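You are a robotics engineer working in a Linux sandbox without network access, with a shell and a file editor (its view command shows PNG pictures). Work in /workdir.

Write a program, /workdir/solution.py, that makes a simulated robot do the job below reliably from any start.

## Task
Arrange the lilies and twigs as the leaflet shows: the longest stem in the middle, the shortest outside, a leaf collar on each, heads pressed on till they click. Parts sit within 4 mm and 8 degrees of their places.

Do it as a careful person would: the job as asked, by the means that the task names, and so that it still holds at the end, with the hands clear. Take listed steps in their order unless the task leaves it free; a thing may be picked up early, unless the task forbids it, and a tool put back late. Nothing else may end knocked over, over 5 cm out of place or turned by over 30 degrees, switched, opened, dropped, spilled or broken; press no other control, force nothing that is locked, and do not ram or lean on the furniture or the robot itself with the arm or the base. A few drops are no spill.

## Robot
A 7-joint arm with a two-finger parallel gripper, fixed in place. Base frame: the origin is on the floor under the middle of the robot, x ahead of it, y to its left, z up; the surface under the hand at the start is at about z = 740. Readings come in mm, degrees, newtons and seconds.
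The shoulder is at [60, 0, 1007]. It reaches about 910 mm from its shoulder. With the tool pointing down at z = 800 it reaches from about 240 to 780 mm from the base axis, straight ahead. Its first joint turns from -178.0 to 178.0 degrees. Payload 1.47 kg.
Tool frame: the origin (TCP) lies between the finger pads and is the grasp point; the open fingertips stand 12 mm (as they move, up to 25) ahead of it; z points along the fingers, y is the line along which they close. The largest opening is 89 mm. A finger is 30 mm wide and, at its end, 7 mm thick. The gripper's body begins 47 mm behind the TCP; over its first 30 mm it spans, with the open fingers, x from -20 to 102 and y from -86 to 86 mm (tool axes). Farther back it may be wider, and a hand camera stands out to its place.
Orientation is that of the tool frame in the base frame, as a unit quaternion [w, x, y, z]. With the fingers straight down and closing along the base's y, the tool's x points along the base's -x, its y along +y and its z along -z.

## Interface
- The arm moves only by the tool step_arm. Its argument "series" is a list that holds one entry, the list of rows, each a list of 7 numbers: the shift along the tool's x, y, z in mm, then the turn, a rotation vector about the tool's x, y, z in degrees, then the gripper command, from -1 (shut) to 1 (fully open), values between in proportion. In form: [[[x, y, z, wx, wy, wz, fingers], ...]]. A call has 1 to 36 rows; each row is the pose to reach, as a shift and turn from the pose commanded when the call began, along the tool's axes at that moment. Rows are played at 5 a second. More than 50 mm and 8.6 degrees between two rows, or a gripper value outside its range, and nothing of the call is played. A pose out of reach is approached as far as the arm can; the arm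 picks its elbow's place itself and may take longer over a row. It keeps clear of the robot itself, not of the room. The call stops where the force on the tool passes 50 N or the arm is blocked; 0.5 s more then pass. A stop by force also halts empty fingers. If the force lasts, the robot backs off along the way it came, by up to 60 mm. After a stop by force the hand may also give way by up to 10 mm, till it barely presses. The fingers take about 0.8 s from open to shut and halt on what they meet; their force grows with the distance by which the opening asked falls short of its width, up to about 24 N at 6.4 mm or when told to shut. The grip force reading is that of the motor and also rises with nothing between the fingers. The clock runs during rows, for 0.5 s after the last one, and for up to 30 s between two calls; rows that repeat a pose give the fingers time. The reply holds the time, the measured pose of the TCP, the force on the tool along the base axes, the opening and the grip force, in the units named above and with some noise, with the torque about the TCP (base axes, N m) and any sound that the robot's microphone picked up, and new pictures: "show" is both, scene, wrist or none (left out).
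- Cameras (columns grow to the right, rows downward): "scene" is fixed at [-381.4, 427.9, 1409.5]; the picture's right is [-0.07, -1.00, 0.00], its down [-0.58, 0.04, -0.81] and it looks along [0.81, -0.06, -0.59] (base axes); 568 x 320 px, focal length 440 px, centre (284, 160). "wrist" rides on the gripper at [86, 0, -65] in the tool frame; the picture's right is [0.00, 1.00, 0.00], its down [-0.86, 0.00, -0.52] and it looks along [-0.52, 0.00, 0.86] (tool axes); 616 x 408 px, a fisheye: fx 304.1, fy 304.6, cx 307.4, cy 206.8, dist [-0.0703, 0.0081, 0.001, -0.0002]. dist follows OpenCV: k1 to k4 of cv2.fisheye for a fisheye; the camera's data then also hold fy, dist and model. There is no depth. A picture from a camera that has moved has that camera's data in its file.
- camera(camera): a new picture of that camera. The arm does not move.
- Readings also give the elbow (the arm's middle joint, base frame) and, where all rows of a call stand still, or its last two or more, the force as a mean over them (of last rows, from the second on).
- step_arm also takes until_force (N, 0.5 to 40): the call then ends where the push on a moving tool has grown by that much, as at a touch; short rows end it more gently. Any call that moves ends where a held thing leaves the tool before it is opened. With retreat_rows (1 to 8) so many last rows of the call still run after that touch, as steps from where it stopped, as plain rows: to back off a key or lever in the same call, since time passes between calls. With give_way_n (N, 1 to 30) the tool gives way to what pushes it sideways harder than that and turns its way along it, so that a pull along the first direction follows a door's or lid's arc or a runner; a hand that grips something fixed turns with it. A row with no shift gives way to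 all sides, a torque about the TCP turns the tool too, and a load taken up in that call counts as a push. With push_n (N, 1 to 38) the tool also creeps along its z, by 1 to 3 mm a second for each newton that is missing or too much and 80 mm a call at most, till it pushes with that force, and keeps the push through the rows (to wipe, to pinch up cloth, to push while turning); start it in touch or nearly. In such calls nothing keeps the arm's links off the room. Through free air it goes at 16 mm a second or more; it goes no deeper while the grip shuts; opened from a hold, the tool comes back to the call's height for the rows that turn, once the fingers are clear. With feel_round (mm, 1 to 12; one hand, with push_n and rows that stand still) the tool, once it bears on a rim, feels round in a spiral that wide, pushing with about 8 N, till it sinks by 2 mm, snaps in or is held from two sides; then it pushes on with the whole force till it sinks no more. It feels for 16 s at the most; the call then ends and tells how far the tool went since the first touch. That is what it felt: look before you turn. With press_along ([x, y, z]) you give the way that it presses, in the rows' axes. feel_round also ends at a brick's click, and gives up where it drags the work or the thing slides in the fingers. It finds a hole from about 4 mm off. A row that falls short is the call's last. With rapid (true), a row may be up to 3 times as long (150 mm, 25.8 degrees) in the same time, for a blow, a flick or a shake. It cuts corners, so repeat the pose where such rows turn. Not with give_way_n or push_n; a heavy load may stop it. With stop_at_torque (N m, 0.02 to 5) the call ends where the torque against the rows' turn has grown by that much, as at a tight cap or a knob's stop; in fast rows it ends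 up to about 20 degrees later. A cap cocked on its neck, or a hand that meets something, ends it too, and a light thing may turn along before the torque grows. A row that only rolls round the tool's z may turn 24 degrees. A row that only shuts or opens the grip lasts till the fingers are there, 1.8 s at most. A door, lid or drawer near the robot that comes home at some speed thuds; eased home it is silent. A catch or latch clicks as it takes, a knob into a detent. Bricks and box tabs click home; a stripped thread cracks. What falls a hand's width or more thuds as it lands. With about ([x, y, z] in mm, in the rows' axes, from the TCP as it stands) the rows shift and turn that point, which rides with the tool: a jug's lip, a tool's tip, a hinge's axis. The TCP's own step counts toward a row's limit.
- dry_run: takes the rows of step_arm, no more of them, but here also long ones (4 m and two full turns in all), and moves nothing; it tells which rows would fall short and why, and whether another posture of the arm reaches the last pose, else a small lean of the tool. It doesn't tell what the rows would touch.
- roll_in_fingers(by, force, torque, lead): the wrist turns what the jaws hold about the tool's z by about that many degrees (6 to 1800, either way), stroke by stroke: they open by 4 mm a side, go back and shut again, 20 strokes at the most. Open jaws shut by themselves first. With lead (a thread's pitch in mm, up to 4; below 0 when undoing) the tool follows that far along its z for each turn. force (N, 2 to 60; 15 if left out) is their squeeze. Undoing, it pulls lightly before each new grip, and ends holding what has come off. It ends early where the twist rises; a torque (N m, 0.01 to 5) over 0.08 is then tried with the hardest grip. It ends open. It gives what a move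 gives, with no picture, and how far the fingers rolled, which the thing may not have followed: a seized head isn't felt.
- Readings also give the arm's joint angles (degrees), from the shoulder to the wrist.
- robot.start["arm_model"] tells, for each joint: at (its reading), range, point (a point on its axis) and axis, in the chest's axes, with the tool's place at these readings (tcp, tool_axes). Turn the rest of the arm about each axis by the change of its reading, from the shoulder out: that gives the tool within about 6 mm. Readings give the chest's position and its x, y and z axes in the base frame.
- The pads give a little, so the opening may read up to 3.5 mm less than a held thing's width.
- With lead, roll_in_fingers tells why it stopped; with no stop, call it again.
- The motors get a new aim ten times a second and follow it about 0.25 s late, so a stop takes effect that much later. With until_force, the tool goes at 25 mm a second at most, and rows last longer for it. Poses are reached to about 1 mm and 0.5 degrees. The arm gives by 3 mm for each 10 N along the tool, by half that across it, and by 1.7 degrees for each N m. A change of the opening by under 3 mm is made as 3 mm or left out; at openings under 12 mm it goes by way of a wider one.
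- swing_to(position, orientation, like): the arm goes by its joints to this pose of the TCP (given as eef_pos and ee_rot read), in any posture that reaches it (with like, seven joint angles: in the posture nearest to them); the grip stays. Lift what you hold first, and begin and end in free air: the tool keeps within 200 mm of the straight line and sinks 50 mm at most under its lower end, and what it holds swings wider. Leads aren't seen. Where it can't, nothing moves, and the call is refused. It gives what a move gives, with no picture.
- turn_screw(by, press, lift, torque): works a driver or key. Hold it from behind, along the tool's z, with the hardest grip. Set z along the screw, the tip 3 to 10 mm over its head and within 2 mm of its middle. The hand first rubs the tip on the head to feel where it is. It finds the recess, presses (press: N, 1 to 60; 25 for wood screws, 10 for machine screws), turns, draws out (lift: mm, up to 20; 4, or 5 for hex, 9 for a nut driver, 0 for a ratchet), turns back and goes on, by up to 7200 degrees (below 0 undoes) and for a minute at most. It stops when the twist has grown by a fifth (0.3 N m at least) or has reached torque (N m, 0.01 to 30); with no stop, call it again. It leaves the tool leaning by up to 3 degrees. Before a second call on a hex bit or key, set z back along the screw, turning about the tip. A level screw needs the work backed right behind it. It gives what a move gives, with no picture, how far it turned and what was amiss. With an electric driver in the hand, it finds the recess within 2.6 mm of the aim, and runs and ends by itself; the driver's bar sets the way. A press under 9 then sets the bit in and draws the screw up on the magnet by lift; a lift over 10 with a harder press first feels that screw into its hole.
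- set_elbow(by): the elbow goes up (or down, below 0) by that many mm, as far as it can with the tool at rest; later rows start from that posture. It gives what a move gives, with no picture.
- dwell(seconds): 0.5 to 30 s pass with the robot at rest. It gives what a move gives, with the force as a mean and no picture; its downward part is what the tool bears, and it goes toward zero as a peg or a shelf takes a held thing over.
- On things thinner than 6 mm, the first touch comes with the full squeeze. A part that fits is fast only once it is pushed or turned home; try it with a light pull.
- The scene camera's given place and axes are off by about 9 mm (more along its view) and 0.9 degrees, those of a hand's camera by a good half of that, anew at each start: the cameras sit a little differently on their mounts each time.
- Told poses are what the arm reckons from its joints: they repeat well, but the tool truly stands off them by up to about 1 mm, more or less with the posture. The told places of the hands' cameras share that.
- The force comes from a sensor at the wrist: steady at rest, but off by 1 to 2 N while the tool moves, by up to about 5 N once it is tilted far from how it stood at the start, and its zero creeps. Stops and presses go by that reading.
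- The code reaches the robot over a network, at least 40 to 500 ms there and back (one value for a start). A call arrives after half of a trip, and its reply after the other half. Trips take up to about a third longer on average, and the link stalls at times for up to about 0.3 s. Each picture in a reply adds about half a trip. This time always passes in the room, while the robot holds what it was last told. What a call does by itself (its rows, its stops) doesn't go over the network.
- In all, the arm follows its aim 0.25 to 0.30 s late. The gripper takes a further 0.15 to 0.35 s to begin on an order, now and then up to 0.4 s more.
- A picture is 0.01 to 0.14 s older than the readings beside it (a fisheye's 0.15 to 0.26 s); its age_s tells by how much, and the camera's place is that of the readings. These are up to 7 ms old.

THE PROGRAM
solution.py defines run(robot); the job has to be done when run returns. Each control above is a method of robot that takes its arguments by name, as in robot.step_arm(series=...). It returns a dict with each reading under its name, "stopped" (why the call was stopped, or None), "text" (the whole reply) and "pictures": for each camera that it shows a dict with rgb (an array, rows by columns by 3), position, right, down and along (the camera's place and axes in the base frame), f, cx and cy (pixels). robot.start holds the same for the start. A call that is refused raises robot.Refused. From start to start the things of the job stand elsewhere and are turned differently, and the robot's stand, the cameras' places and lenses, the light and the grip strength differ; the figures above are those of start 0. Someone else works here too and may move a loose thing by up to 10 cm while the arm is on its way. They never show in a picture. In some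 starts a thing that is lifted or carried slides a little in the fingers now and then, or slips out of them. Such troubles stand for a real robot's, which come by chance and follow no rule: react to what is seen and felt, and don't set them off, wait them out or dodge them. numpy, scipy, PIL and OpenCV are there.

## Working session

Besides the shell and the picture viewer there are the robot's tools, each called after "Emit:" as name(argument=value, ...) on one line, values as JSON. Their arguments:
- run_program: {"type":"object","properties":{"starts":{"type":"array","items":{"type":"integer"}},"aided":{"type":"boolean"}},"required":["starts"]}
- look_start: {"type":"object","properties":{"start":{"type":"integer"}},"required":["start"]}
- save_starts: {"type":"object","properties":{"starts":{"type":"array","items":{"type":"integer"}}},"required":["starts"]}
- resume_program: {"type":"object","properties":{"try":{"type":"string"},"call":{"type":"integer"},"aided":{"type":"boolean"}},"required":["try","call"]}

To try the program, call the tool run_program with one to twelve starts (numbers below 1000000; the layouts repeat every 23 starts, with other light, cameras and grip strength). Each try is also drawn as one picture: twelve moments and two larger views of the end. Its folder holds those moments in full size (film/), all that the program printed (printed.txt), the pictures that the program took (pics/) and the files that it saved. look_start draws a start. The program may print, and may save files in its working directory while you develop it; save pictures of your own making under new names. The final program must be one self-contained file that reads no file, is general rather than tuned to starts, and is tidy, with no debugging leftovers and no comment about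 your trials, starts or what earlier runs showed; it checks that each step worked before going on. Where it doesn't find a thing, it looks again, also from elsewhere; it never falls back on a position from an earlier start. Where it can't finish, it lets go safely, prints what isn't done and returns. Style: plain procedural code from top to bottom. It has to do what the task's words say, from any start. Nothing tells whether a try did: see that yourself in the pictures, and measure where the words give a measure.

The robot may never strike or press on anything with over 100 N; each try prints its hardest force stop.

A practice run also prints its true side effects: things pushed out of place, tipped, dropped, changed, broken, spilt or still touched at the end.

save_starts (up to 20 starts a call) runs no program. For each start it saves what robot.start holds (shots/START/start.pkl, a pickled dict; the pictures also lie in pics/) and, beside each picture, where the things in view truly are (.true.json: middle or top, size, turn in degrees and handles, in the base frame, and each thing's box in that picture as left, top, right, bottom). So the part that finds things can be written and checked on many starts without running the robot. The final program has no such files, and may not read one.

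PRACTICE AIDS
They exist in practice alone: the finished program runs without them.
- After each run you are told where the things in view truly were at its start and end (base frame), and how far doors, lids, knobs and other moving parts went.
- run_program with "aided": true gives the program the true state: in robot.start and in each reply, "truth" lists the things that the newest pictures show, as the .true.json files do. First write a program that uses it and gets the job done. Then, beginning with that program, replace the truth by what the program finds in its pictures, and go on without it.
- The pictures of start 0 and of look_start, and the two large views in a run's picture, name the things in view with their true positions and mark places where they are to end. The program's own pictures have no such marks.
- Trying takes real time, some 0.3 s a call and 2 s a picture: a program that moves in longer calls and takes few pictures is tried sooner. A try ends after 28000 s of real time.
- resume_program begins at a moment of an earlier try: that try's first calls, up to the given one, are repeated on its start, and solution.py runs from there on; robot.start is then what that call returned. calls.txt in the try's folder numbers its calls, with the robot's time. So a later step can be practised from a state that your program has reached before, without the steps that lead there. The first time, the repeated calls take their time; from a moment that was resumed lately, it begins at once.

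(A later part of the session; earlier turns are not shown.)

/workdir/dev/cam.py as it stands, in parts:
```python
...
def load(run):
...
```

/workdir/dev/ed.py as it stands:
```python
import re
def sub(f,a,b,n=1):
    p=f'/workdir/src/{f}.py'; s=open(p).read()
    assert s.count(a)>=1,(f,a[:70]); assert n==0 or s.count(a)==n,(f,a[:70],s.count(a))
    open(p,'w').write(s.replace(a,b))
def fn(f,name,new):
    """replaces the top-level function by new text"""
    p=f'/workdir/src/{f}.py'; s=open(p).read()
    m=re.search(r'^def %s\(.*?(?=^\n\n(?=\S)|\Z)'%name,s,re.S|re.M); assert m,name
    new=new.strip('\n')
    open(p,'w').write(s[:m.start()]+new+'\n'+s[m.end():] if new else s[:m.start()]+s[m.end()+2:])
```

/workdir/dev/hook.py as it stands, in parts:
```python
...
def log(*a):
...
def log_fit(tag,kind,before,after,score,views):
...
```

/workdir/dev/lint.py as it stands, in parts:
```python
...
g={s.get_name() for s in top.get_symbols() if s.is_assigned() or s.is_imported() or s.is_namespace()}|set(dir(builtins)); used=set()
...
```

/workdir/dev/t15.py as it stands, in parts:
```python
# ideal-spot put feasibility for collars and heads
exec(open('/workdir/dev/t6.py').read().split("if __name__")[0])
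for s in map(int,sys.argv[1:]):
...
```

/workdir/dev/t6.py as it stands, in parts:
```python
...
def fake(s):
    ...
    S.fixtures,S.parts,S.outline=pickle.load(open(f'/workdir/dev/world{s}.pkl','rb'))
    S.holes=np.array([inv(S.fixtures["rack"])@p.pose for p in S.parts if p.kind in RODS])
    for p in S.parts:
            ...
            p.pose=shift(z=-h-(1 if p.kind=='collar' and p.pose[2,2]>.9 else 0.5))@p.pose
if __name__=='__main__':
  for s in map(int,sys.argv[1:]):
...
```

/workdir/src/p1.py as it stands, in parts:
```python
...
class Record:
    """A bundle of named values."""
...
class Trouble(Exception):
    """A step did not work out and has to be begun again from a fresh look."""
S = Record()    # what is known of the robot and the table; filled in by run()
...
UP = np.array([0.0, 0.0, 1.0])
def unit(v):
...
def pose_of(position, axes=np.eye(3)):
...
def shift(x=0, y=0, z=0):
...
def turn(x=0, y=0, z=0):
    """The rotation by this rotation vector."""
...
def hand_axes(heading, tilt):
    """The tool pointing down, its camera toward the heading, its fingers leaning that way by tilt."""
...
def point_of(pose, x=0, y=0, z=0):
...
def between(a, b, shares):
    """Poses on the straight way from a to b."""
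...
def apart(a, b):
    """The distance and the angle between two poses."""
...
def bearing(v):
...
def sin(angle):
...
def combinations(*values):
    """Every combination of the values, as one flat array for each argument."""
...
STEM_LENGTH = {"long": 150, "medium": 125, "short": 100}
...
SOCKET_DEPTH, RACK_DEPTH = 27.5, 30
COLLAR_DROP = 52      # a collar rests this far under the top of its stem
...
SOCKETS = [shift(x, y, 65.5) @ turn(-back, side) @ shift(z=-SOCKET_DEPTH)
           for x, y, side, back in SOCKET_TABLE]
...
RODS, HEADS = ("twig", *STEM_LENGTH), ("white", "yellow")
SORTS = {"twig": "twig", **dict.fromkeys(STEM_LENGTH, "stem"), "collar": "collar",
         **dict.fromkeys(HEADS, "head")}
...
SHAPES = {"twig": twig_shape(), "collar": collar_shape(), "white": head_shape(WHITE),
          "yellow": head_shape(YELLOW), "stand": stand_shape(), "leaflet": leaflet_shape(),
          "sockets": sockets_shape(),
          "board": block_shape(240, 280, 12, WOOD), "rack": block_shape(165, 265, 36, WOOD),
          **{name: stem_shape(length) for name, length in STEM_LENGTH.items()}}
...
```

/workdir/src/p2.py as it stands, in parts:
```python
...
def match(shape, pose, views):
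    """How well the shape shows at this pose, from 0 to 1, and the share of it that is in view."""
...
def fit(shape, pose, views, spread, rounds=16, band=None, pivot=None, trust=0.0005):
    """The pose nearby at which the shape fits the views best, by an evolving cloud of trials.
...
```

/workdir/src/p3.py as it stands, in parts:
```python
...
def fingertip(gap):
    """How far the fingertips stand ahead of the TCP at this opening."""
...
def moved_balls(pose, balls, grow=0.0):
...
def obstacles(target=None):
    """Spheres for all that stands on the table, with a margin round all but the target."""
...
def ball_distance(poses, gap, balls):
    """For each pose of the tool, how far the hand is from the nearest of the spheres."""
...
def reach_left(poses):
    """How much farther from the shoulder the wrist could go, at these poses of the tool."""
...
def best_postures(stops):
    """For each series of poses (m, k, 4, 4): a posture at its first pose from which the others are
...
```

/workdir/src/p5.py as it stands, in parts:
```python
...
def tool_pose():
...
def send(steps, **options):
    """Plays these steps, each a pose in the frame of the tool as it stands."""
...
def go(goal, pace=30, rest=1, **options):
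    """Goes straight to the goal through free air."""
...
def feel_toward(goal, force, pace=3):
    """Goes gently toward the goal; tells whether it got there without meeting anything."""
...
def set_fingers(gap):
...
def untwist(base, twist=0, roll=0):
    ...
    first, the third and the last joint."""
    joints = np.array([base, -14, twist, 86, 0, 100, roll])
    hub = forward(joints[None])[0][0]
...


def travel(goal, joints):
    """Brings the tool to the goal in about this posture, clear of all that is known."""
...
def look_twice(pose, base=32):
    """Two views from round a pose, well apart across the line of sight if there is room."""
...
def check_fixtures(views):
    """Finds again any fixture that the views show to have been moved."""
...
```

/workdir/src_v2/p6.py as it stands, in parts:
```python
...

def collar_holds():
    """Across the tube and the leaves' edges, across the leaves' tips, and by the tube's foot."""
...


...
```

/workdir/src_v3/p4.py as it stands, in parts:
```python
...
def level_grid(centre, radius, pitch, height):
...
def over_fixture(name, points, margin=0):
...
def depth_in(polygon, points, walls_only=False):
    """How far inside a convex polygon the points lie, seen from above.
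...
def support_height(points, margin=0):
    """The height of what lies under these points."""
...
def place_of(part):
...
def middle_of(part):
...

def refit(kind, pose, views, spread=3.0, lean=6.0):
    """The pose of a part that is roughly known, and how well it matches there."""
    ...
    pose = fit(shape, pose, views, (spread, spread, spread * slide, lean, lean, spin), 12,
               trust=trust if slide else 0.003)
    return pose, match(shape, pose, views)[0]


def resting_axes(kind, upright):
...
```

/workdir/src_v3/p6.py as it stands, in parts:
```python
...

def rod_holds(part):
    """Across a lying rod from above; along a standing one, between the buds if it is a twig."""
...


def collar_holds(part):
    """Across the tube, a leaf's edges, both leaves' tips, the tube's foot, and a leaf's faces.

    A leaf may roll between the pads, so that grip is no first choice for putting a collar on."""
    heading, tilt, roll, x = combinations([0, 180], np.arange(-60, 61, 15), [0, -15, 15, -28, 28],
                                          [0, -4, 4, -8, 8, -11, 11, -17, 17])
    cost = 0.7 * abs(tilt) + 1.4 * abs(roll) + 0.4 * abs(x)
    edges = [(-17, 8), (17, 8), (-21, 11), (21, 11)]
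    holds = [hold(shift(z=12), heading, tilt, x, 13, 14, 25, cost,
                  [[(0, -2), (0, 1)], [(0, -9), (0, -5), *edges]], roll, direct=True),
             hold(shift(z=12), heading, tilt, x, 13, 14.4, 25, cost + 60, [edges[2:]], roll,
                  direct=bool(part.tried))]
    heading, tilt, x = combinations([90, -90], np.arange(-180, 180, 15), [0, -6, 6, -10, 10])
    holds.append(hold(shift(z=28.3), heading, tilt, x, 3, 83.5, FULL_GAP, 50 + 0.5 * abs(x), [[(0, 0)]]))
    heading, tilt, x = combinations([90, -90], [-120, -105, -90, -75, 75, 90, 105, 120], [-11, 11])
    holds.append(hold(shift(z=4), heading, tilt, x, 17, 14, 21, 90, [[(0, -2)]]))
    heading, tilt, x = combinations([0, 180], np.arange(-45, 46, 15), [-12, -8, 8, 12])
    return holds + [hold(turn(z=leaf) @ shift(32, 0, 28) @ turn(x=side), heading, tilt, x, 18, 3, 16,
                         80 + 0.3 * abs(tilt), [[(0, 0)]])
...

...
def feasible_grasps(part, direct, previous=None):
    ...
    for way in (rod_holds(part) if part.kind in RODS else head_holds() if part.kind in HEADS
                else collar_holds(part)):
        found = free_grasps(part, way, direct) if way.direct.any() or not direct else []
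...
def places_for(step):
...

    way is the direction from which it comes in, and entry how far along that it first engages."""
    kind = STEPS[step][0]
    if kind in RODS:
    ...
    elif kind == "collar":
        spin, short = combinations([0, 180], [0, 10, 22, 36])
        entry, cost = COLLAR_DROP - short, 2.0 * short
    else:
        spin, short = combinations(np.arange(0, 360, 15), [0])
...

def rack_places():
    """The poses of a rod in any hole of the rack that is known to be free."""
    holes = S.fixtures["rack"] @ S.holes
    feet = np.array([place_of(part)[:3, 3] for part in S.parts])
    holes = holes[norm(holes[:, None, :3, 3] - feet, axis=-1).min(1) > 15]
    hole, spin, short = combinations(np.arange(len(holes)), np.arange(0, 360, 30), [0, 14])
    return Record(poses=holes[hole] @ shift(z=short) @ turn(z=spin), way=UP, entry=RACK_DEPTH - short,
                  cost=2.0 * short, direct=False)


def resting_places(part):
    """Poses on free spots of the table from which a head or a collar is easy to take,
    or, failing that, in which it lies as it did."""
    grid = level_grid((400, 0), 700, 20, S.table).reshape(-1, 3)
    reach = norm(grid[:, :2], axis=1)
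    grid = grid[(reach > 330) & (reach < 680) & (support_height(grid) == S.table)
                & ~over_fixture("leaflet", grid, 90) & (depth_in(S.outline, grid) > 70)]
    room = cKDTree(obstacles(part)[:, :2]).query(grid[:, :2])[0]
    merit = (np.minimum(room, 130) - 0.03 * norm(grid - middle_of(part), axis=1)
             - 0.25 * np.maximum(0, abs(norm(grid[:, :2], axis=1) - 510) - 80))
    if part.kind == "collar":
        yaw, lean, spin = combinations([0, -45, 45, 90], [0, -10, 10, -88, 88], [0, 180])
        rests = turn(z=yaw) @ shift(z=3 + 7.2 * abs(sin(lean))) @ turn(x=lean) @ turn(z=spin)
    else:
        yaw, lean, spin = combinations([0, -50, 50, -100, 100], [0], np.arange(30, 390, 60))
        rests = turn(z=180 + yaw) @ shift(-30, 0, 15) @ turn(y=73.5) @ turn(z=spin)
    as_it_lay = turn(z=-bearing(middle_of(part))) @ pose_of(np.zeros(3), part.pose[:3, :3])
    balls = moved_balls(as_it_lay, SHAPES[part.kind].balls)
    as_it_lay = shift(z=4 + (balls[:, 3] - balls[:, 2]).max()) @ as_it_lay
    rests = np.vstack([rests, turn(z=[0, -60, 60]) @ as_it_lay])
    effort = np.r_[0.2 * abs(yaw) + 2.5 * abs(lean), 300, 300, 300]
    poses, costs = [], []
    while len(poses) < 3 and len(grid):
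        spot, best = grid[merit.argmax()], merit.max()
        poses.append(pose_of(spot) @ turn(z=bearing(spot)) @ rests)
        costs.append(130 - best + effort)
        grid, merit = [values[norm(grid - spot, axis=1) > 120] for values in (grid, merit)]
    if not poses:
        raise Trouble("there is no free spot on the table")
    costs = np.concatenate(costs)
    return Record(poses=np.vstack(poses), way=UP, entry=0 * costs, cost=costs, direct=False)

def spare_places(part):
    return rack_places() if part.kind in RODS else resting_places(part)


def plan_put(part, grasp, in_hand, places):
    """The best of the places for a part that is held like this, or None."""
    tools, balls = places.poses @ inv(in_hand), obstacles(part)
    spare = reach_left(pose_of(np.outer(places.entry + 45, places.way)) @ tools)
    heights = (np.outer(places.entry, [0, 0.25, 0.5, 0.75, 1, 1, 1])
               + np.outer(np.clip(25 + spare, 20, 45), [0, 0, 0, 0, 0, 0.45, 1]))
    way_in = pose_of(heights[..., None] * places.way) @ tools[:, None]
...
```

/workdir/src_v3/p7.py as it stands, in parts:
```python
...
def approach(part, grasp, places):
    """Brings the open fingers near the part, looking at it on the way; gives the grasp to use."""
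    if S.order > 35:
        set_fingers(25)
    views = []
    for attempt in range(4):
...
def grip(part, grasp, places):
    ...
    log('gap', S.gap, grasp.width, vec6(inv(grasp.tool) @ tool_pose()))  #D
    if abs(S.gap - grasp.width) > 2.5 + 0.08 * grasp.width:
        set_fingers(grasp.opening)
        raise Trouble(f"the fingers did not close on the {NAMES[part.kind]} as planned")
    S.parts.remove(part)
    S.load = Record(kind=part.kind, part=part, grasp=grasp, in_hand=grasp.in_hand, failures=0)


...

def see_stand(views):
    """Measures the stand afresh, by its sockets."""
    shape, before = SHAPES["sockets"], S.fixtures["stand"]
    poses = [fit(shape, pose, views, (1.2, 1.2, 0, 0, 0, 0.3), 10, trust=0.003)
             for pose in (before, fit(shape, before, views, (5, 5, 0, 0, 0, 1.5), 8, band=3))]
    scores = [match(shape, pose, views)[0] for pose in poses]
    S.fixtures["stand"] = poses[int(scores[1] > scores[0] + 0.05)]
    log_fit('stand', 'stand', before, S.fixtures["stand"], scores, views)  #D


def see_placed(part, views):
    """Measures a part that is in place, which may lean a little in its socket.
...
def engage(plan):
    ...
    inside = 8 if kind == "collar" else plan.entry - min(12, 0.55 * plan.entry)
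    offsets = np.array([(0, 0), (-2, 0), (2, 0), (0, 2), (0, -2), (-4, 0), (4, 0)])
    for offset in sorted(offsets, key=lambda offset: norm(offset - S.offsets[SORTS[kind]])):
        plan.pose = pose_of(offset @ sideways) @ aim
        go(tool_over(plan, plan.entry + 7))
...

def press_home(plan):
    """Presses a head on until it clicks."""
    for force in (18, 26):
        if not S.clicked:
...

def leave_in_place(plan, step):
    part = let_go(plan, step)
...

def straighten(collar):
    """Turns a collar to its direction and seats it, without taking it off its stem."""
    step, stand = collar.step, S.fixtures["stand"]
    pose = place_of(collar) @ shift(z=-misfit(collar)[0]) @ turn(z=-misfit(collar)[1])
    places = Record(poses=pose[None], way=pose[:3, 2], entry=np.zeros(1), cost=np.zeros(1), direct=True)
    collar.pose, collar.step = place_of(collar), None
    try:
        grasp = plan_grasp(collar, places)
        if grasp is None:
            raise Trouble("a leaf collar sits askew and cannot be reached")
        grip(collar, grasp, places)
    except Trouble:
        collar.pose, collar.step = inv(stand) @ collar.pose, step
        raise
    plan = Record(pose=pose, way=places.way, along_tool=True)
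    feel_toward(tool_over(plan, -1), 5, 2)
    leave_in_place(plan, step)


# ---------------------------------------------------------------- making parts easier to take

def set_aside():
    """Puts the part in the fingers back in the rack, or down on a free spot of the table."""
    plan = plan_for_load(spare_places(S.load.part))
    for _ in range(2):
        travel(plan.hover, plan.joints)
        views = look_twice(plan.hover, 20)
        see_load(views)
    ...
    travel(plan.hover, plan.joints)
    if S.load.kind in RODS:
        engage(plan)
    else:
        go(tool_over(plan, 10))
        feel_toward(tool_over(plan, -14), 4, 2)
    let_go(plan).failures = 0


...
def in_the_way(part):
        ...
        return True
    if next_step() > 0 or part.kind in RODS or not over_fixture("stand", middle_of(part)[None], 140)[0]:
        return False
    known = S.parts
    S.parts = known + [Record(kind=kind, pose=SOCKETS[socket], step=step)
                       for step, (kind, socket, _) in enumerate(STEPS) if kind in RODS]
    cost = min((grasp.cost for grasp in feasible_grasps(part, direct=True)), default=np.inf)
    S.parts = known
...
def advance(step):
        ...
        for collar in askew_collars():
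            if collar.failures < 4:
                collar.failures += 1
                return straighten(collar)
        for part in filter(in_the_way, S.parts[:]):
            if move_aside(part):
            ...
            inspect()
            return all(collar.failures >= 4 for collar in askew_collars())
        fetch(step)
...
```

```bash
cd /workdir && cat > /tmp/e.py <<'E'
exec(open('/workdir/dev/ed.py').read())
sub('p5','twist, 86, 0, 100, roll','twist, 87, 0, 106, roll')
# ---- lying rods
sub('p4','''def refit(kind, pose''','''def settled(kind, pose):
    """A lying rod as it would rest on what is under it."""
    shape = SHAPES[kind]
    balls = moved_balls(pose, shape.balls)
    along = shape.balls[:, 2] - shape.middle
    axis = point_of(pose, z=shape.middle)[2] + along * pose[2, 2]
    needed = support_height(balls[:, :3]) + balls[:, 3] + axis - balls[:, 2]
    slopes = np.linspace(-0.4, 0.4, 161)
    heights = (needed - np.outer(slopes, along)).max(1)
    x, y, _ = middle = point_of(pose, z=shape.middle)
    tip = np.degrees(np.arcsin(slopes[heights.argmin()]) - np.arcsin(pose[2, 2]))
    return (shift(x, y, heights.min()) @ turn(*(tip * unit(np.cross(pose[:3, 2], UP))))
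            @ pose_of(-middle) @ pose)


def refit_lying(kind, pose, views):
    """Narrows down a lying rod's pose by letting it rest, if the views agree with that."""
    shape, rest = SHAPES[kind], settled(kind, pose)
    if apart(pose @ shift(z=shape.middle), rest @ shift(z=shape.middle))[0] > 4:
        return pose
    upward = bearing(rest[2, :3])
    rest = fit(shape, rest, views, (0, 1.5, 1.5, 1.5, 0, 0), 8,
               pivot=shift(z=shape.middle) @ turn(z=upward))
    return rest if match(shape, rest, views)[0] > match(shape, pose, views)[0] - 0.06 else pose


def refit(kind, pose''')
sub('p4','''               trust=trust if slide else 0.003)
    return''','''               trust=trust if slide else 0.003)
    if kind in RODS and abs(pose[2, 2]) < 0.4:
        pose = refit_lying(kind, pose, views)
    return''')
fn('p6','rod_holds','''def lying_rod_holds(part):
    """Across the rod from above; fit for putting it in place where the hand stays off the stand."""
    length = 2 * SHAPES[part.kind].middle
    tilt, swerve = combinations([-100, -90, -80, 80, 90, 100], [0, -14, 14, -28, 28])
    heading = bearing(part.pose[2, :3]) + 180 * (tilt > 0) + swerve
    if part.kind == "twig":
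        spots = [(49, 6), (30, 6), (8, 6), (100, 10), (150, 10), (200, 8)]
    else:
        spots = [(height, 6) for height in length - np.array([2, 18, 34, 77, 92, 120, 145])
                 if height > 0]
    return [hold(shift(z=height), heading, tilt, 0, 17, width, 12 + width,
                 abs(swerve) + 30 * (tilt < 0) + 0.3 * abs(height - 50) + 20 * (width - 6),
                 [[(0, -10), (0, 0), (0, 10)]], direct=height > 45 and width == 6)
            for height, width in spots]


def rod_holds(part):
    """Along a standing rod, between the buds if it is a twig."""
    if part.pose[2, 2] < 0.7:
        return lying_rod_holds(part)
    tilt, side = combinations([0, 12, 24, 35, 45, 55, -12, -24, -35], [90, -90])
    if part.kind != "twig":
        tilt, side = combinations([0, 15, 30, 45, -15, -30], np.arange(0, 360, 15))
    x = np.sign(tilt) * np.minimum(0, 15 - 32 * sin(abs(tilt)))
    if part.kind != "twig":
        return [hold(shift(z=STEM_LENGTH[part.kind] - 28), side, tilt, x, 24.4, 6, 24,
                     0.8 * abs(tilt), [[(0, 14)]], direct=True)]
    return [hold(shift(z=182 - 17 * pair), 131.25 - 137.5 * pair + side, tilt, x, 24.4, 6.7, 30,
                 0.8 * abs(tilt) + 10 * pair, [[(0, 14)]], direct=True) for pair in range(3)]
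''')
sub('p6','''
    A leaf may roll between the pads, so that grip is no first choice for putting a collar on."""
    heading, tilt, roll, x = combinations([0, 180], np.arange(-60, 61, 15), [0, -15, 15, -28, 28],
                                          [0, -4, 4, -8, 8, -11, 11, -17, 17])
    cost = 0.7 * abs(tilt) + 1.4 * abs(roll) + 0.4 * abs(x)
    edges = [(-17, 8), (17, 8), (-21, 11), (21, 11)]
    holds = [hold(shift(z=12), heading, tilt, x, 13, 14, 25, cost,
                  [[(0, -2), (0, 1)], [(0, -9), (0, -5), *edges]], roll, direct=True),
             hold(shift(z=12), heading, tilt, x, 13, 14.4, 25, cost + 60, [edges[2:]], roll,
                  direct=bool(part.tried))]
''','''"""
    edges = [(-17, 8), (17, 8), (-21, 11), (21, 11)]
    holds = []
    for rolls, offsets in (([0], [0, -4, 4, -8, 8, -11, 11]), ([-14, 14], [0, -4, 4])):
        heading, tilt, roll, x = combinations([0, 180], np.arange(-60, 61, 15), rolls, offsets)
        holds.append(hold(shift(z=12), heading, tilt, x, 13, 14, 25,
                          0.7 * abs(tilt) + 3 * abs(roll) + 0.8 * abs(x),
                          [[(0, -2), (0, 1)], [(0, -9), (0, -5), *edges]], roll, direct=True))
    heading, tilt, x = combinations([0, 180], np.arange(-60, 61, 15), [-17, 17, -24, 24])
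    holds.append(hold(shift(z=12), heading, tilt, x, 13, 14.4, 25, 70 + 0.7 * abs(tilt), [edges[2:]]))
''')
sub('p6','def collar_holds(part):','def collar_holds():')
sub('p6','else collar_holds(part)):','else collar_holds()):')
sub('p6','''        spin, short = combinations([0, 180], [0, 10, 22, 36])
        entry, cost = COLLAR_DROP - short, 2.0 * short
''','''        spin, short = combinations(np.arange(0, 360, 22.5), [0, 10, 22, 36])
        twist = abs((spin + 90) % 180 - 90)
        entry, cost = COLLAR_DROP - short, 2.0 * short + 110 * (twist > 0) + 0.7 * twist
''')
sub('p6','''    way is the direction from which it comes in, and entry how far along that it first engages."""''',
'''    way is the direction from which it comes in, and entry how far along that it first engages.
    A collar that cannot go on in its direction goes on in another, to be turned afterwards."""''')
fn('p6','rack_places','''def rack_places():
    """The poses of a rod in the holes of the rack that are known to be free, with entry and cost."""
    holes = S.fixtures["rack"] @ S.holes
    feet = np.array([place_of(part)[:3, 3] for part in S.parts])
    holes = holes[norm(holes[:, None, :3, 3] - feet, axis=-1).min(1) > 15]
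    hole, spin, short = combinations(np.arange(len(holes)), np.arange(0, 360, 30), [0, 14])
    return holes[hole] @ shift(z=short) @ turn(z=spin), RACK_DEPTH - short, 2.0 * short


def free_spots(part):
    """The three roomiest spots within easy reach and their costs; tall things need more room."""
    grid = level_grid((400, 0), 700, 20, 0).reshape(-1, 3)
    grid[:, 2], reach = support_height(grid), norm(grid[:, :2], axis=1)
    grid = grid[(reach > 330) & (reach < 700) & (depth_in(S.outline, grid) > 70)
                & ~over_fixture("leaflet", grid, 90) & ~over_fixture("stand", grid)]
    balls = obstacles(part)
    need = SHAPES[part.kind].middle + 45 + 0.6 * np.maximum(balls[:, 2] - grid[:, 2:], 0)
    room = (norm(balls[:, :2] - grid[:, None, :2], axis=-1) / need).min(1)
    cost = (130 * (1.2 - np.minimum(room, 1.2)) + 0.03 * norm(grid - middle_of(part), axis=1)
            + 0.25 * np.maximum(0, abs(norm(grid[:, :2], axis=1) - 530) - 70))
    spots = []
    while len(spots) < 3 and len(grid):
        spots.append((grid[cost.argmin()], cost.min()))
        grid, cost = [values[norm(grid - spots[-1][0], axis=1) > 120] for values in (grid, cost)]
    return spots


def easy_rests(part):
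    """Ways of resting in which a part is easy to take, or else lies as it did, and their costs.

    They are given on a spot at the origin, with x pointing away from the robot."""
    if part.kind in RODS:
        yaw, spin = combinations([0, 90, 180, 270], np.arange(0, 360, 15))
        return (shift(z=8) @ turn(z=yaw) @ turn(y=90) @ turn(z=spin)
                @ shift(z=-SHAPES[part.kind].middle)), np.full(len(yaw), 150)
    if part.kind == "collar":
        yaw, lean, spin = combinations([0, -45, 45, 90], [0, -10, 10, -88, 88], [0, 180])
        rests = turn(z=yaw) @ shift(z=3 + 7.2 * abs(sin(lean))) @ turn(x=lean) @ turn(z=spin)
    else:
        yaw, lean, spin = combinations([0, -50, 50, -100, 100], [0], np.arange(30, 390, 60))
        rests = turn(z=180 + yaw) @ shift(-30, 0, 15) @ turn(y=73.5) @ turn(z=spin)
    as_it_lay = turn(z=-bearing(middle_of(part))) @ pose_of(np.zeros(3), part.pose[:3, :3])
    balls = moved_balls(as_it_lay, SHAPES[part.kind].balls)
    as_it_lay = shift(z=4 + (balls[:, 3] - balls[:, 2]).max()) @ as_it_lay
    return (np.vstack([rests, turn(z=[0, -60, 60]) @ as_it_lay]),
            np.r_[0.2 * abs(yaw) + 2.5 * abs(lean), 300, 300, 300])
''')
fn('p6','resting_places','')
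fn('p6','spare_places','''def spare_places(part):
    """The poses at which a part may be laid down for later."""
    rests, effort = easy_rests(part)
    choices = [(pose_of(spot) @ turn(z=bearing(spot)) @ rests, 0 * effort, cost + effort)
               for spot, cost in free_spots(part)]
    if part.kind in RODS:
        choices.append(rack_places())
    poses, entry, cost = map(np.concatenate, zip(*choices))
    return Record(poses=poses, way=UP, entry=entry, cost=cost, direct=False)
''')
open('/workdir/src/p6.py','a').write('''

def plan_nudge(collar, angle):
    """How the shut fingers can turn a collar on its stem by this angle, by pushing a leaf along.

    Gives the tool's poses along the push, which keeps its axes, and a posture; or None."""
    pose, own, sense = place_of(collar), SHAPES["collar"].balls, np.sign(angle)
    on_leaf = norm(own[:, :2], axis=1) > 15
    before, after = (moved_balls(pose @ turn(z=spin), own[on_leaf]) for spin in (0, angle))
    others = np.vstack([obstacles(collar), moved_balls(pose, own[~on_leaf], 1.5)])
    leaf, radius, heading, tilt = combinations([0, 180], [30, 38], np.arange(0, 360, 30),
                                               [0, -22, 22, -44, 44])
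    axes = hand_axes(heading, tilt) @ shift(z=-fingertip(0))

    def tools(k, angles, height=17):
        tips = pose @ turn(z=leaf[k, None] + angles) @ shift(radius[k, None], 0, height)
        return pose_of(tips[..., :3, 3]) @ axes[k, None]

    def lag(k, spin, leaves, room, height=17):
        """By how many degrees the fingertips are behind a leaf when they are this near to it."""
        lags = np.arange(80, 0, -2.0)
        poses = tools(k, spin - sense * lags, height)
        distance = ball_distance(poses.reshape(-1, 4, 4), 0, leaves).reshape(len(k), -1) - room
        first = np.maximum((distance < 0).argmax(1), 1)
        a, b = np.take_along_axis(distance, first[:, None] + [-1, 0], 1).T
        return np.where((a >= 0) & (b < 0), lags[first] + 2 * b / (b - a - 1e-9), np.nan)

    every = np.arange(len(leaf))
    rough = tools(every, np.array([0, angle]) - sense * 25)
    live = every[(reach_left(rough[:, 0] @ shift(z=-50)) > 0) & (reach_left(rough[:, 1]) > 0)
                 & (sweep_distance(rough, 0, others) > 0)]
    if not len(live):
        return None
    first, last = -sense * lag(live, 0, before, 5), angle - sense * lag(live, angle, after, 0)
    doubt = abs(angle - sense * lag(live, angle, after, 0, 21) - last)
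    live, first, last, doubt = [a[np.isfinite(first + doubt)] for a in (live, first, last, doubt)]
    if not len(live):
        return None
    push = tools(live, np.linspace(first, last, 6, axis=1))
    off = tools(live, last[:, None] - sense * 8)
    back = shift(z=-np.array([0, 8, 18, 30, 50]))
    onward = unit(push[:, -1, :3, 3] - push[:, -2, :3, 3])
    cost = (6 * doubt + 60 * abs((push[:, 0, :3, 2] * onward).sum(1)) + 0.3 * abs(tilt[live])
            + 0.5 * abs(angle - last) + crowding(np.minimum.reduce([
                sweep_distance(push, 0, others),
                sweep_distance(push[:, :1] @ back, 0, np.vstack([others, before])),
                sweep_distance(off @ back, 0, np.vstack([others, after]))])))
    chosen = np.argsort(cost)[:min(24, np.isfinite(cost).sum())]
    if not len(chosen):
        return None
    stops = np.stack([push[chosen, 0] @ back[-1], push[chosen, 0], push[chosen, -1]], 1)
    joints, effort = best_postures(stops)
    best = np.argmin(effort + cost[chosen])
    k = chosen[best]
    log('nudge plan %.1f' % angle, len(chosen), leaf[live[k]], radius[live[k]], heading[live[k]], tilt[live[k]], 'lag %.1f doubt %.1f cost %.0f+%.0f' % (angle - last[k], doubt[k], cost[k], effort[best]))  #D
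    return Record(push=push[k], off=off[k, 0], hover=stops[best, 0],
                  joints=joints[best]) if np.isfinite(effort[best]) else None
''')
# ---- doing
sub('p7','''    if abs(S.gap - grasp.width) > 2.5 + 0.08 * grasp.width:
''','''    slack = 2.5 + 0.08 * grasp.width
    if not -slack < S.gap - grasp.width < (1.3 if part.kind == "collar" else slack):
''')
sub('p7','''    S.load = Record(kind=part.kind, part=part, grasp=grasp, in_hand=grasp.in_hand, failures=0)
''','''    short = (inv(tool_pose()) @ grasp.tool)[:3, 3] * [1, 0, 1]
    S.load = Record(kind=part.kind, part=part, grasp=grasp, failures=0,
                    in_hand=pose_of(short) @ grasp.in_hand)
''')
fn('p7','see_stand','''def see_stand(views):
    """Measures the stand afresh by its sockets, if enough of them show well."""
    shape, before = SHAPES["sockets"], S.fixtures["stand"]
    poses = [fit(shape, pose, views, (1.2, 1.2, 0, 0, 0, 0.3), 10, trust=0.003)
             for pose in (before, fit(shape, before, views, (5, 5, 0, 0, 0, 1.5), 8, band=3))]
    scores, seen = np.transpose([match(shape, pose, views) for pose in poses])
    best = int(scores[1] > scores[0] + 0.05)
    if scores[best] > 0.16 and seen.min() * len(views) > 0.8:
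        S.fixtures["stand"] = poses[best]
    log_fit('stand', 'stand', before, S.fixtures["stand"], (*scores, seen.min() * len(views)), views)  #D
''')
sub('p7','''    offsets = np.array([(0, 0), (-2, 0), (2, 0), (0, 2), (0, -2), (-4, 0), (4, 0)])
    for offset in sorted(offsets, key=lambda offset: norm(offset - S.offsets[SORTS[kind]])):
''','''    lattice = np.transpose(combinations(range(-2, 3), range(-2, 3))) @ [[1.7, 0], [0.85, 1.47]]
    offsets = sorted(lattice[norm(lattice, axis=1) < 3.5],
                     key=lambda offset: norm((offset - S.offsets[SORTS[kind]]) * [1, 1.3]))
    for offset in offsets[:14]:
''')
fn('p7','let_go','''def draw_away(end):
    """Draws the empty hand toward this pose, as far as the arm reaches with ease."""
    way = between(tool_pose(), end, np.linspace(0.5, 1, 6))
    feel_toward(way[np.nonzero(reach_left(way) > 6)[0].max(initial=0)], 6, 5)


def let_go(plan, step=None):
    """Opens the fingers and draws the hand away; gives the part."""
    load, S.load = S.load, None
    part, pose = load.part, tool_pose() @ load.in_hand
    if step is not None:
        spin = bearing((inv(nominal_pose(step)) @ pose)[:3, 0])
        pose = inv(S.fixtures["stand"]) @ nominal_pose(step) @ turn(z=spin)
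    part.pose, part.step, part.failures = pose, step, 0
    S.parts.append(part)
    set_fingers(load.grasp.opening)
    here = tool_pose()
    draw_away(here @ shift(z=-65) if plan.along_tool else pose_of(65 * plan.way) @ here)
    return part
''')
fn('p7','leave_in_place','''def check_placed(part):
    views = look_twice(tool_pose())
    see_stand(views)
    confirm(part, views)
''')
sub('p7','''        press_home(plan)
    leave_in_place(plan, step)
''','''        press_home(plan)
    check_placed(let_go(plan, step))
''')
fn('p7','straighten','''def straighten(collar):
    """Turns a collar to its direction by pushing a leaf, which also lets it slide down."""
    def next_nudge():
        height, twist = misfit(collar)
        plan = plan_nudge(collar, 10 if height > 3.5 and abs(twist) < 5 else -0.95 * twist)
        if plan is None:
            raise Trouble("a leaf collar sits askew and cannot be reached")
        travel(plan.hover, plan.joints)
        return plan

    collar.failures += 1
    set_fingers(0)
    views = look_twice(next_nudge().hover)
    check_fixtures(views)
    see_stand(views)
    see_placed(collar, views)
    if not is_askew(collar):
        return
    plan = next_nudge()
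    if not feel_toward(plan.push[0], 4):
        raise Trouble("the fingers met something on their way to a leaf")
    send(inv(tool_pose()) @ plan.push[1:], until_force=4)
    collar.pose = collar.pose @ turn(z=plan.angle)
    go(plan.off, 10)
    draw_away(plan.off @ shift(z=-55))
    check_placed(collar)
''')
sub('p6','return Record(push=push[k], off','return Record(angle=angle, push=push[k], off')
sub('p7','''    if S.load.kind in RODS:
        engage(plan)
    else:
        go(tool_over(plan, 10))
        feel_toward(tool_over(plan, -14), 4, 2)
    let_go(plan).failures = 0
''','''    if plan.entry:
        engage(plan)
    else:
        go(tool_over(plan, 10))
        feel_toward(tool_over(plan, -14), 4, 2)
    let_go(plan)
''')
sub('p7','''            if collar.failures < 4:
                collar.failures += 1
                return straighten(collar)
''','''            if collar.failures < 5:
                return straighten(collar)
''')
sub('p7','collar.failures >= 4 for','collar.failures >= 5 for')
sub('p7','''    if S.order > 35:
        set_fingers(25)
''','''    if not 15 < S.order < 35:
        set_fingers(25)
''')
E
python /tmp/e.py && python build.py && python dev/lint.py | head -20; cat > dev/t16.py <<'E'
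# logical simulation of the whole job with ideal perception and action:  t16.py LAYOUT[:dx,dy] ...
exec(open('/workdir/dev/t6.py').read().split("if __name__")[0])
EV=[]
def take(part,grasp,places):
    S.parts.remove(part); part.tried.append(grasp.style); S.load=Record(kind=part.kind,part=part,grasp=grasp,in_hand=grasp.in_hand,failures=0)
def settle(p):
    if p.kind in RODS:
        if p.pose[2,2]<.9: p.pose=settled(p.kind,p.pose)
        return
    if p.kind=='collar' and p.pose[2,2]>.9: p.pose=pose_of(p.pose[:3,3])@turn(z=bearing(p.pose[:3,0]))
    b=moved_balls(p.pose,SHAPES[p.kind].balls); h=(b[:,2]-b[:,3]-support_height(b[:,:3],-3)).min()
    p.pose=shift(z=-h-(1 if p.kind=='collar' and p.pose[2,2]>.9 else 0.5))@p.pose
def set_aside():
    plan=plan_for_load(spare_places(S.load.part)); p=S.load.part; g=S.load.grasp; was=middle_of(p); up=p.pose[2,2]; S.load=None; p.pose=plan.pose; p.step=None; p.failures=0; settle(p); S.parts.append(p)
    EV.append('[%d %s r%.0f u%.1f w%.0f%+.0f c%.0f+%.0f>u%.1f z%.0f]'%(next_step(),p.kind[0],norm(was[:2]),up,g.width,g.style[2],g.cost,plan.cost,p.pose[2,2],support_height(middle_of(p)[None])[0]-740))
def put(step):
    plan=plan_for_load(places_for(step)); p=S.load.part; g=S.load.grasp; S.load=None
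    spin=bearing((inv(nominal_pose(step))@plan.pose)[:3,0]); p.pose=inv(S.fixtures['stand'])@nominal_pose(step)@turn(z=spin); p.step=step; p.failures=0; S.parts.append(p)
    if g.cost+plan.cost>130: EV.append('%d%s%+.0f/%.0f:%.0f+%.0f'%(step,p.kind[0],g.style[2],g.style[3],g.cost,plan.cost))
def straighten(c):
    c.failures+=1; tw=misfit(c)[1]; pl=plan_nudge(c,-tw); EV.append('(nudge %.0f %s)'%(tw,'ok' if pl else 'NONE'))
    if pl: c.pose=c.pose@turn(z=-tw)
def search_last_seen(): pass
def inspect(): pass
def lose(p): pass
def simulate():
    S.last_seen=[]; tries=np.zeros(20,int)
    while tries[step:=next_step()]<6:
        tries[step]+=1
        try:
            if advance(step): return True
        except Trouble as t: EV.append('!%d %s'%(step,t)); tries[step]+=2
    return False
if __name__=='__main__':
  for a in sys.argv[1:]:
    s,*m=a.split(':'); fake(int(s)); EV.clear(); t=time.time(); S.load=None
    if m: S.fixtures['stand']=shift(*map(float,m[0].split(',')))@S.fixtures['stand']
    ok=simulate(); print(a,'OK' if ok else 'FAIL',' '.join(EV),'t%.0f'%(time.time()-t),flush=True)
E
(OMP_NUM_THREADS=1 timeout 560 python dev/t16.py 18 2 8 21 3 6 19 0 1 4 5 7 > /tmp/o1 2>&1 & OMP_NUM_THREADS=1 timeout 560 python dev/t16.py 9 10 11 12 13 14 15 16 17 20 22 > /tmp/o2 2>&1; wait); cat /tmp/o1 /tmp/o2
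```

```text
2414 lines
unused local strips in blade
unused local ring in patches_of
unused local lip in sockets_shape
unused local out in sockets_shape
unused local column in sample
unused local stack in sample
unused local knots in arm_distance
unused local pegs in find_fixture
unused local top in first_survey
unused local heading in lying_rod_holds
unused local pivots in free_grasps
unused local rests in spare_places
unused local effort in spare_places
unused ['DEFAULTS', 'log_grasps', 'run', 'stem_shape']
Traceback (most recent call last):
  File "/workdir/dev/t16.py", line 38, in <module>
    ok=simulate(); print(a,'OK' if ok else 'FAIL',' '.join(EV),'t%.0f'%(time.time()-t),flush=True)
  File "/workdir/dev/t16.py", line 31, in simulate
    if advance(step): return True
       ~~~~~~~^^^^^^
  File "/workdir/src/p7.py", line 443, in advance
    fetch(step)
    ~~~~~^^^^^^
  File "/workdir/src/p7.py", line 415, in fetch
    take(part, grasp, places)
    ~~~~^^^^^^^^^^^^^^^^^^^^^
  File "/workdir/dev/t16.py", line 5, in take
    S.parts.remove(part); part.tried.append(grasp.style); S.load=Record(kind=part.kind,part=part,grasp=grasp,in_hand=grasp.in_hand,failures=0)
    ~~~~~~~~~~~~~~^^^^^^
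ValueError: The truth value of an array with more than one element is ambiguous. Use a.any() or a.all()
Traceback (most recent call last):
  File "/workdir/dev/t16.py", line 38, in <module>
    ok=simulate(); print(a,'OK' if ok else 'FAIL',' '.join(EV),'t%.0f'%(time.time()-t),flush=True)
  File "/workdir/dev/t16.py", line 31, in simulate
    if advance(step): return True
       ~~~~~~~^^^^^^
  File "/workdir/src/p7.py", line 438, in advance
    if move_aside(part):
       ~~~~~~~~~~^^^^^^
  File "/workdir/src/p7.py", line 366, in move_aside
    take(part, grasp, places)
    ~~~~^^^^^^^^^^^^^^^^^^^^^
  File "/workdir/dev/t16.py", line 5, in take
    S.parts.remove(part); part.tried.append(grasp.style); S.load=Record(kind=part.kind,part=part,grasp=grasp,in_hand=grasp.in_hand,failures=0)
    ~~~~~~~~~~~~~~^^^^^^
ValueError: The truth value of an array with more than one element is ambiguous. Use a.any() or a.all()
```

```bash
cd /workdir && sed -i 's/^    S.holes=np.array/    S.parts=[Record(**vars(p)) for p in S.parts]\n    S.holes=np.array/' dev/t6.py && (OMP_NUM_THREADS=1 timeout 560 python dev/t16.py 18 2 8 21 3 6 19 0 1 4 5 7 > /tmp/o1 2>&1 & OMP_NUM_THREADS=1 timeout 560 python dev/t16.py 9 10 11 12 13 14 15 16 17 20 22 > /tmp/o2 2>&1; wait); cat /tmp/o1 /tmp/o2
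```

```text
18 OK [0 w r488 u0.3 w50-45 c59+52>u0.3 z0] 10c-30/11:55+200 (nudge 68 NONE) (nudge 68 NONE) (nudge 68 NONE) (nudge 68 NONE) (nudge 68 NONE) [12 c r847 u1.0 w84+30 c77+29>u1.0 z36] [13 c r842 u1.0 w84+30 c78+31>u1.0 z36] t77
2 OK [0 y r789 u0.3 w33+75 c62+45>u0.3 z0] [11 c r872 u1.0 w84+30 c76+29>u1.0 z36] [12 c r613 u1.0 w84+0 c78+24>u1.0 z36] [13 c r628 u0.1 w3+0 c108+246>u0.0 z36] [13 c r564 u0.0 w84-60 c95+27>u1.0 z36] [18 w r887 u0.3 w50-105 c59+44>u0.3 z0] t89
8 OK [13 c r558 u0.1 w3+0 c106+236>u0.0 z36] [13 c r484 u0.0 w84-60 c96+12>u1.0 z36] t125
21 OK [0 w r440 u0.3 w50+60 c121+25>u0.3 z0] [13 c r458 u0.1 w84+90 c116+78>u1.0 z36] t153
9 FAIL [0 y r446 u0.2 w50-75 c60+23>u0.3 z0] [0 c r554 u1.0 w84+0 c77+25>u1.0 z0] [0 y r601 u0.3 w56-65 c26+10>u0.3 z0] [0 y r601 u0.3 w56-55 c28+11>u0.3 z0] [0 y r601 u0.3 w56-75 c31+10>u0.3 z0] [0 y r601 u0.3 w56-90 c38+10>u0.3 z0] t20
10 OK 18w-75/0:119+18 t139
11 OK [17 y r790 u0.2 w56-105 c70+40>u0.3 z36] t160
12 OK  t144
```

```bash
cd /workdir && cat > /tmp/e.py <<'E'
exec(open('/workdir/dev/ed.py').read())
sub('p6','''def free_spots(part):''','''def rods_in_place():
    """All the rods as they will stand."""
    return [Record(kind=kind, pose=SOCKETS[socket], step=step)
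            for step, (kind, socket, _) in enumerate(STEPS) if kind in RODS]


def free_spots(part):''')
sub('p6','''    balls = obstacles(part)
    need =''','''    balls = np.vstack([obstacles(part)] + [
        moved_balls(place_of(rod), SHAPES[rod.kind].balls[::4]) for rod in rods_in_place()])
    need =''')
sub('p7','''    S.parts = known + [Record(kind=kind, pose=SOCKETS[socket], step=step)
                       for step, (kind, socket, _) in enumerate(STEPS) if kind in RODS]
''','''    S.parts = known + rods_in_place()
''')
sub('p7','''    if next_step() > 0 or part.kind in RODS or not over_fixture("stand", middle_of(part)[None], 140)[0]:
        return False
''','''    near = over_fixture("stand", middle_of(part)[None], 140)[0]
    if not near or next_step() > 0 or part.kind in RODS or part.tried:
        return False
''')
E
python /tmp/e.py; cat > /tmp/a.py <<'E'
exec(open('/workdir/dev/t16.py').read().split("if __name__=='__main__':\n  for a")[0])
fake(18); S.load=None
S.parts=[p for p in S.parts if p.kind not in RODS]+rods_in_place()
c=loose_parts('collar')[0]; c.pose=inv(S.fixtures['stand'])@nominal_pose(10)@turn(z=67.5); c.step=10
src=open('/workdir/src/p6.py').read(); src=src[src.index('def plan_nudge'):].replace("    if not len(live):\n","    print('live',len(live))\n    if not len(live):\n").replace("    if not len(chosen):","    print('chosen',len(chosen),np.isfinite(cost).sum())\n    if not len(chosen):").replace("    best = np.argmin","    print(effort)\n    best = np.argmin")
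exec(src); DEBUG=1
for tw in (67.5,45,-67.5,-45,10,-10):
    c.pose=inv(S.fixtures['stand'])@nominal_pose(10)@turn(z=tw); t=time.time(); plan_nudge(c,-tw); print(time.time()-t)
import cProfile,pstats
c.pose=inv(S.fixtures['stand'])@nominal_pose(10); p=loose_parts('collar')[1]
cProfile.run('plan_grasp(p,places_for(9))','/tmp/pr'); pstats.Stats('/tmp/pr').sort_stats('cumtime').print_stats(14)
E
OMP_NUM_THREADS=1 python /tmp/a.py 2>&1 | cut -c1-150 | grep -v '^$'
```

```text
live 5
live 5
chosen 0 0
0.3004939556121826
live 2
live 0
0.18819689750671387
live 29
live 27
chosen 15 15
[33.07 19.11 66.1  35.65 10.38  5.4  43.97  0.6  22.13  5.32  5.59  7.61  8.91  9.88 10.77]
nudge plan 67.5 15 180 38 60 0 lag 31.9 doubt 1.1 cost 49+10
0.5516502857208252
live 39
live 39
chosen 24 31
[33.04 16.51 19.07 66.1  36.72 11.37 11.7  14.12 35.71 10.34 43.87  5.37 22.18  0.59  8.8   7.58  5.24  5.52  9.48  6.35  4.96  7.51  8.74  5.28]
nudge plan 45.0 24 180 38 330 0 lag 27.2 doubt 1.0 cost 42+17
0.7908749580383301
live 12
live 4
chosen 0 0
0.23667359352111816
live 27
live 27
chosen 18 18
[ 1.66  7.53  8.65  5.2   5.44  6.28  4.87  1.82  6.31  4.87  7.49  8.59  5.23  5.44  9.99 10.62  9.97 10.72]
nudge plan 10.0 18 180 38 30 22 lag 21.6 doubt 1.1 cost 69+2
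0.5893726348876953
plan collar [794.74 292.53 752.  ] n 0 None
Sun Dec 27 19:58:45 2026    /tmp/pr
         4915 function calls (4912 primitive calls) in 0.010 seconds
   Ordered by: cumulative time
   List reduced from 177 to 14 due to restriction <14>
   ncalls  tottime  percall  cumtime  percall filename:lineno(function)
        1    0.000    0.000    0.010    0.010 {built-in method builtins.exec}
        1    0.000    0.000    0.010    0.010 <string>:1(<module>)
        1    0.000    0.000    0.009    0.009 /workdir/src/p6.py:295(plan_grasp)
        1    0.000    0.000    0.009    0.009 /workdir/src/p6.py:135(feasible_grasps)
        2    0.001    0.000    0.007    0.003 /workdir/src/p6.py:104(free_grasps)
        1    0.000    0.000    0.002    0.002 /workdir/src/p6.py:48(collar_holds)
        2    0.000    0.000    0.002    0.001 /workdir/src/p3.py:57(obstacles)
       23    0.000    0.000    0.002    0.000 /workdir/src/p1.py:56(turn)
       44    0.000    0.000    0.002    0.000 /workdir/src/p3.py:35(moved_balls)
       41    0.000    0.000    0.001    0.000 /workdir/src/p1.py:41(vectors)
       62    0.001    0.000    0.001    0.000 /workdir/src/p1.py:72(apply)
```

```bash
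cd /workdir && cat > /tmp/e.py <<'E'
exec(open('/workdir/dev/ed.py').read())
sub('p6','''    leaf, radius, heading, tilt = combinations([0, 180], [30, 38], np.arange(0, 360, 30),
                                               [0, -22, 22, -44, 44])
    axes = hand_axes(heading, tilt) @ shift(z=-fingertip(0))
''','''    leaf, radius, heading, tilt, roll = combinations([0, 180], [30, 38, 44], np.arange(0, 360, 30),
                                                     [5, 20, 35, 50], np.arange(0, 360, 45))
    axes = hand_axes(heading, tilt) @ turn(z=roll) @ shift(z=-fingertip(0))
''')
sub('p6','''    live = every[(reach_left(rough[:, 0] @ shift(z=-50)) > 0) & (reach_left(rough[:, 1]) > 0)
                 & (sweep_distance(rough, 0, others) > 0)]
    if not len(live):
        return None
''','''    live = every[(reach_left(rough[:, 0] @ shift(z=-50)) > 0) & (reach_left(rough[:, 1]) > 0)]
    if len(live):
        room = sweep_distance(rough[live], 0, others)
        live = live[np.argsort(crowding(room) + 0.3 * tilt[live])[:min(200, (room > 0.3).sum())]]
    if not len(live):
        return None
''')
sub('p6',"heading[live[k]], tilt[live[k]], 'lag","heading[live[k]], tilt[live[k]], roll[live[k]], 'lag")
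E
python /tmp/e.py; sed -i "s/p=loose_parts('collar')\[1\]/p=loose_parts('collar')[0]/; s/.replace(\"    best = np.argmin\",\"    print(effort)\\\\n    best = np.argmin\")//" /tmp/a.py; OMP_NUM_THREADS=1 python /tmp/a.py 2>&1 | cut -c1-150 | grep -v '^$'
```

```text
live 54
live 54
chosen 10 10
nudge plan -67.5 10 0 30 90 5 45 lag -48.0 doubt 6.0 cost 78+1
2.022780418395996
live 35
live 25
chosen 14 14
nudge plan -45.0 14 0 44 150 20 135 lag -21.6 doubt 0.0 cost 54+16
1.7583327293395996
live 200
live 185
chosen 24 135
nudge plan 67.5 24 180 44 30 5 0 lag 11.8 doubt 0.4 cost 38+1
3.1027839183807373
live 200
live 196
chosen 24 181
nudge plan 45.0 24 180 44 30 5 0 lag 11.8 doubt 0.4 cost 38+1
3.2363505363464355
live 119
live 79
chosen 24 27
nudge plan -10.0 24 0 44 120 5 45 lag -23.9 doubt 1.5 cost 54+2
2.3685054779052734
live 200
live 198
chosen 24 190
nudge plan 10.0 24 180 44 30 5 0 lag 11.8 doubt 0.4 cost 37+0
3.4705023765563965
plan collar [501.83 100.34 764.  ] n 38 (array([ 12.,  14., -15.,  11.,   0.]), '45+57', array([ 13.96,  18.36,   0.12, 112.03,  -2.58,  64.47,  -7.47
Sun Dec 27 19:59:22 2026    /tmp/pr
         332821 function calls (332806 primitive calls) in 6.255 seconds
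   Ordered by: cumulative time
   List reduced from 272 to 14 due to restriction <14>
   ncalls  tottime  percall  cumtime  percall filename:lineno(function)
        1    0.000    0.000    6.255    6.255 {built-in method builtins.exec}
        1    0.000    0.000    6.255    6.255 <string>:1(<module>)
        1    0.000    0.000    6.254    6.254 /workdir/src/p6.py:295(plan_grasp)
       11    0.007    0.001    5.268    0.479 /workdir/src/p6.py:260(plan_put)
       50    0.004    0.000    4.066    0.081 /workdir/src/p6.py:96(sweep_distance)
       52    1.062    0.020    2.707    0.052 /workdir/src/p3.py:77(ball_distance)
       12    0.006    0.000    1.994    0.166 /workdir/src/p3.py:195(best_postures)
       37    0.258    0.007    1.583    0.043 /workdir/src/p3.py:157(solve)
     4513    1.510    0.000    1.510    0.000 {method 'reduce' of 'numpy.ufunc' objects}
       61    0.003    0.000    1.448    0.024 /workdir/src/p3.py:97(hand_distance)
       97    0.289    0.003    1.277    0.013 /workdir/src/p3.py:65(solid_distance)
        1    0.000    0.000    0.984    0.984 /workdir/src/p6.py:135(feasible_grasps)
     1446    0.736    0.001    0.742    0.001 /workdir/src/p1.py:72(apply)
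```

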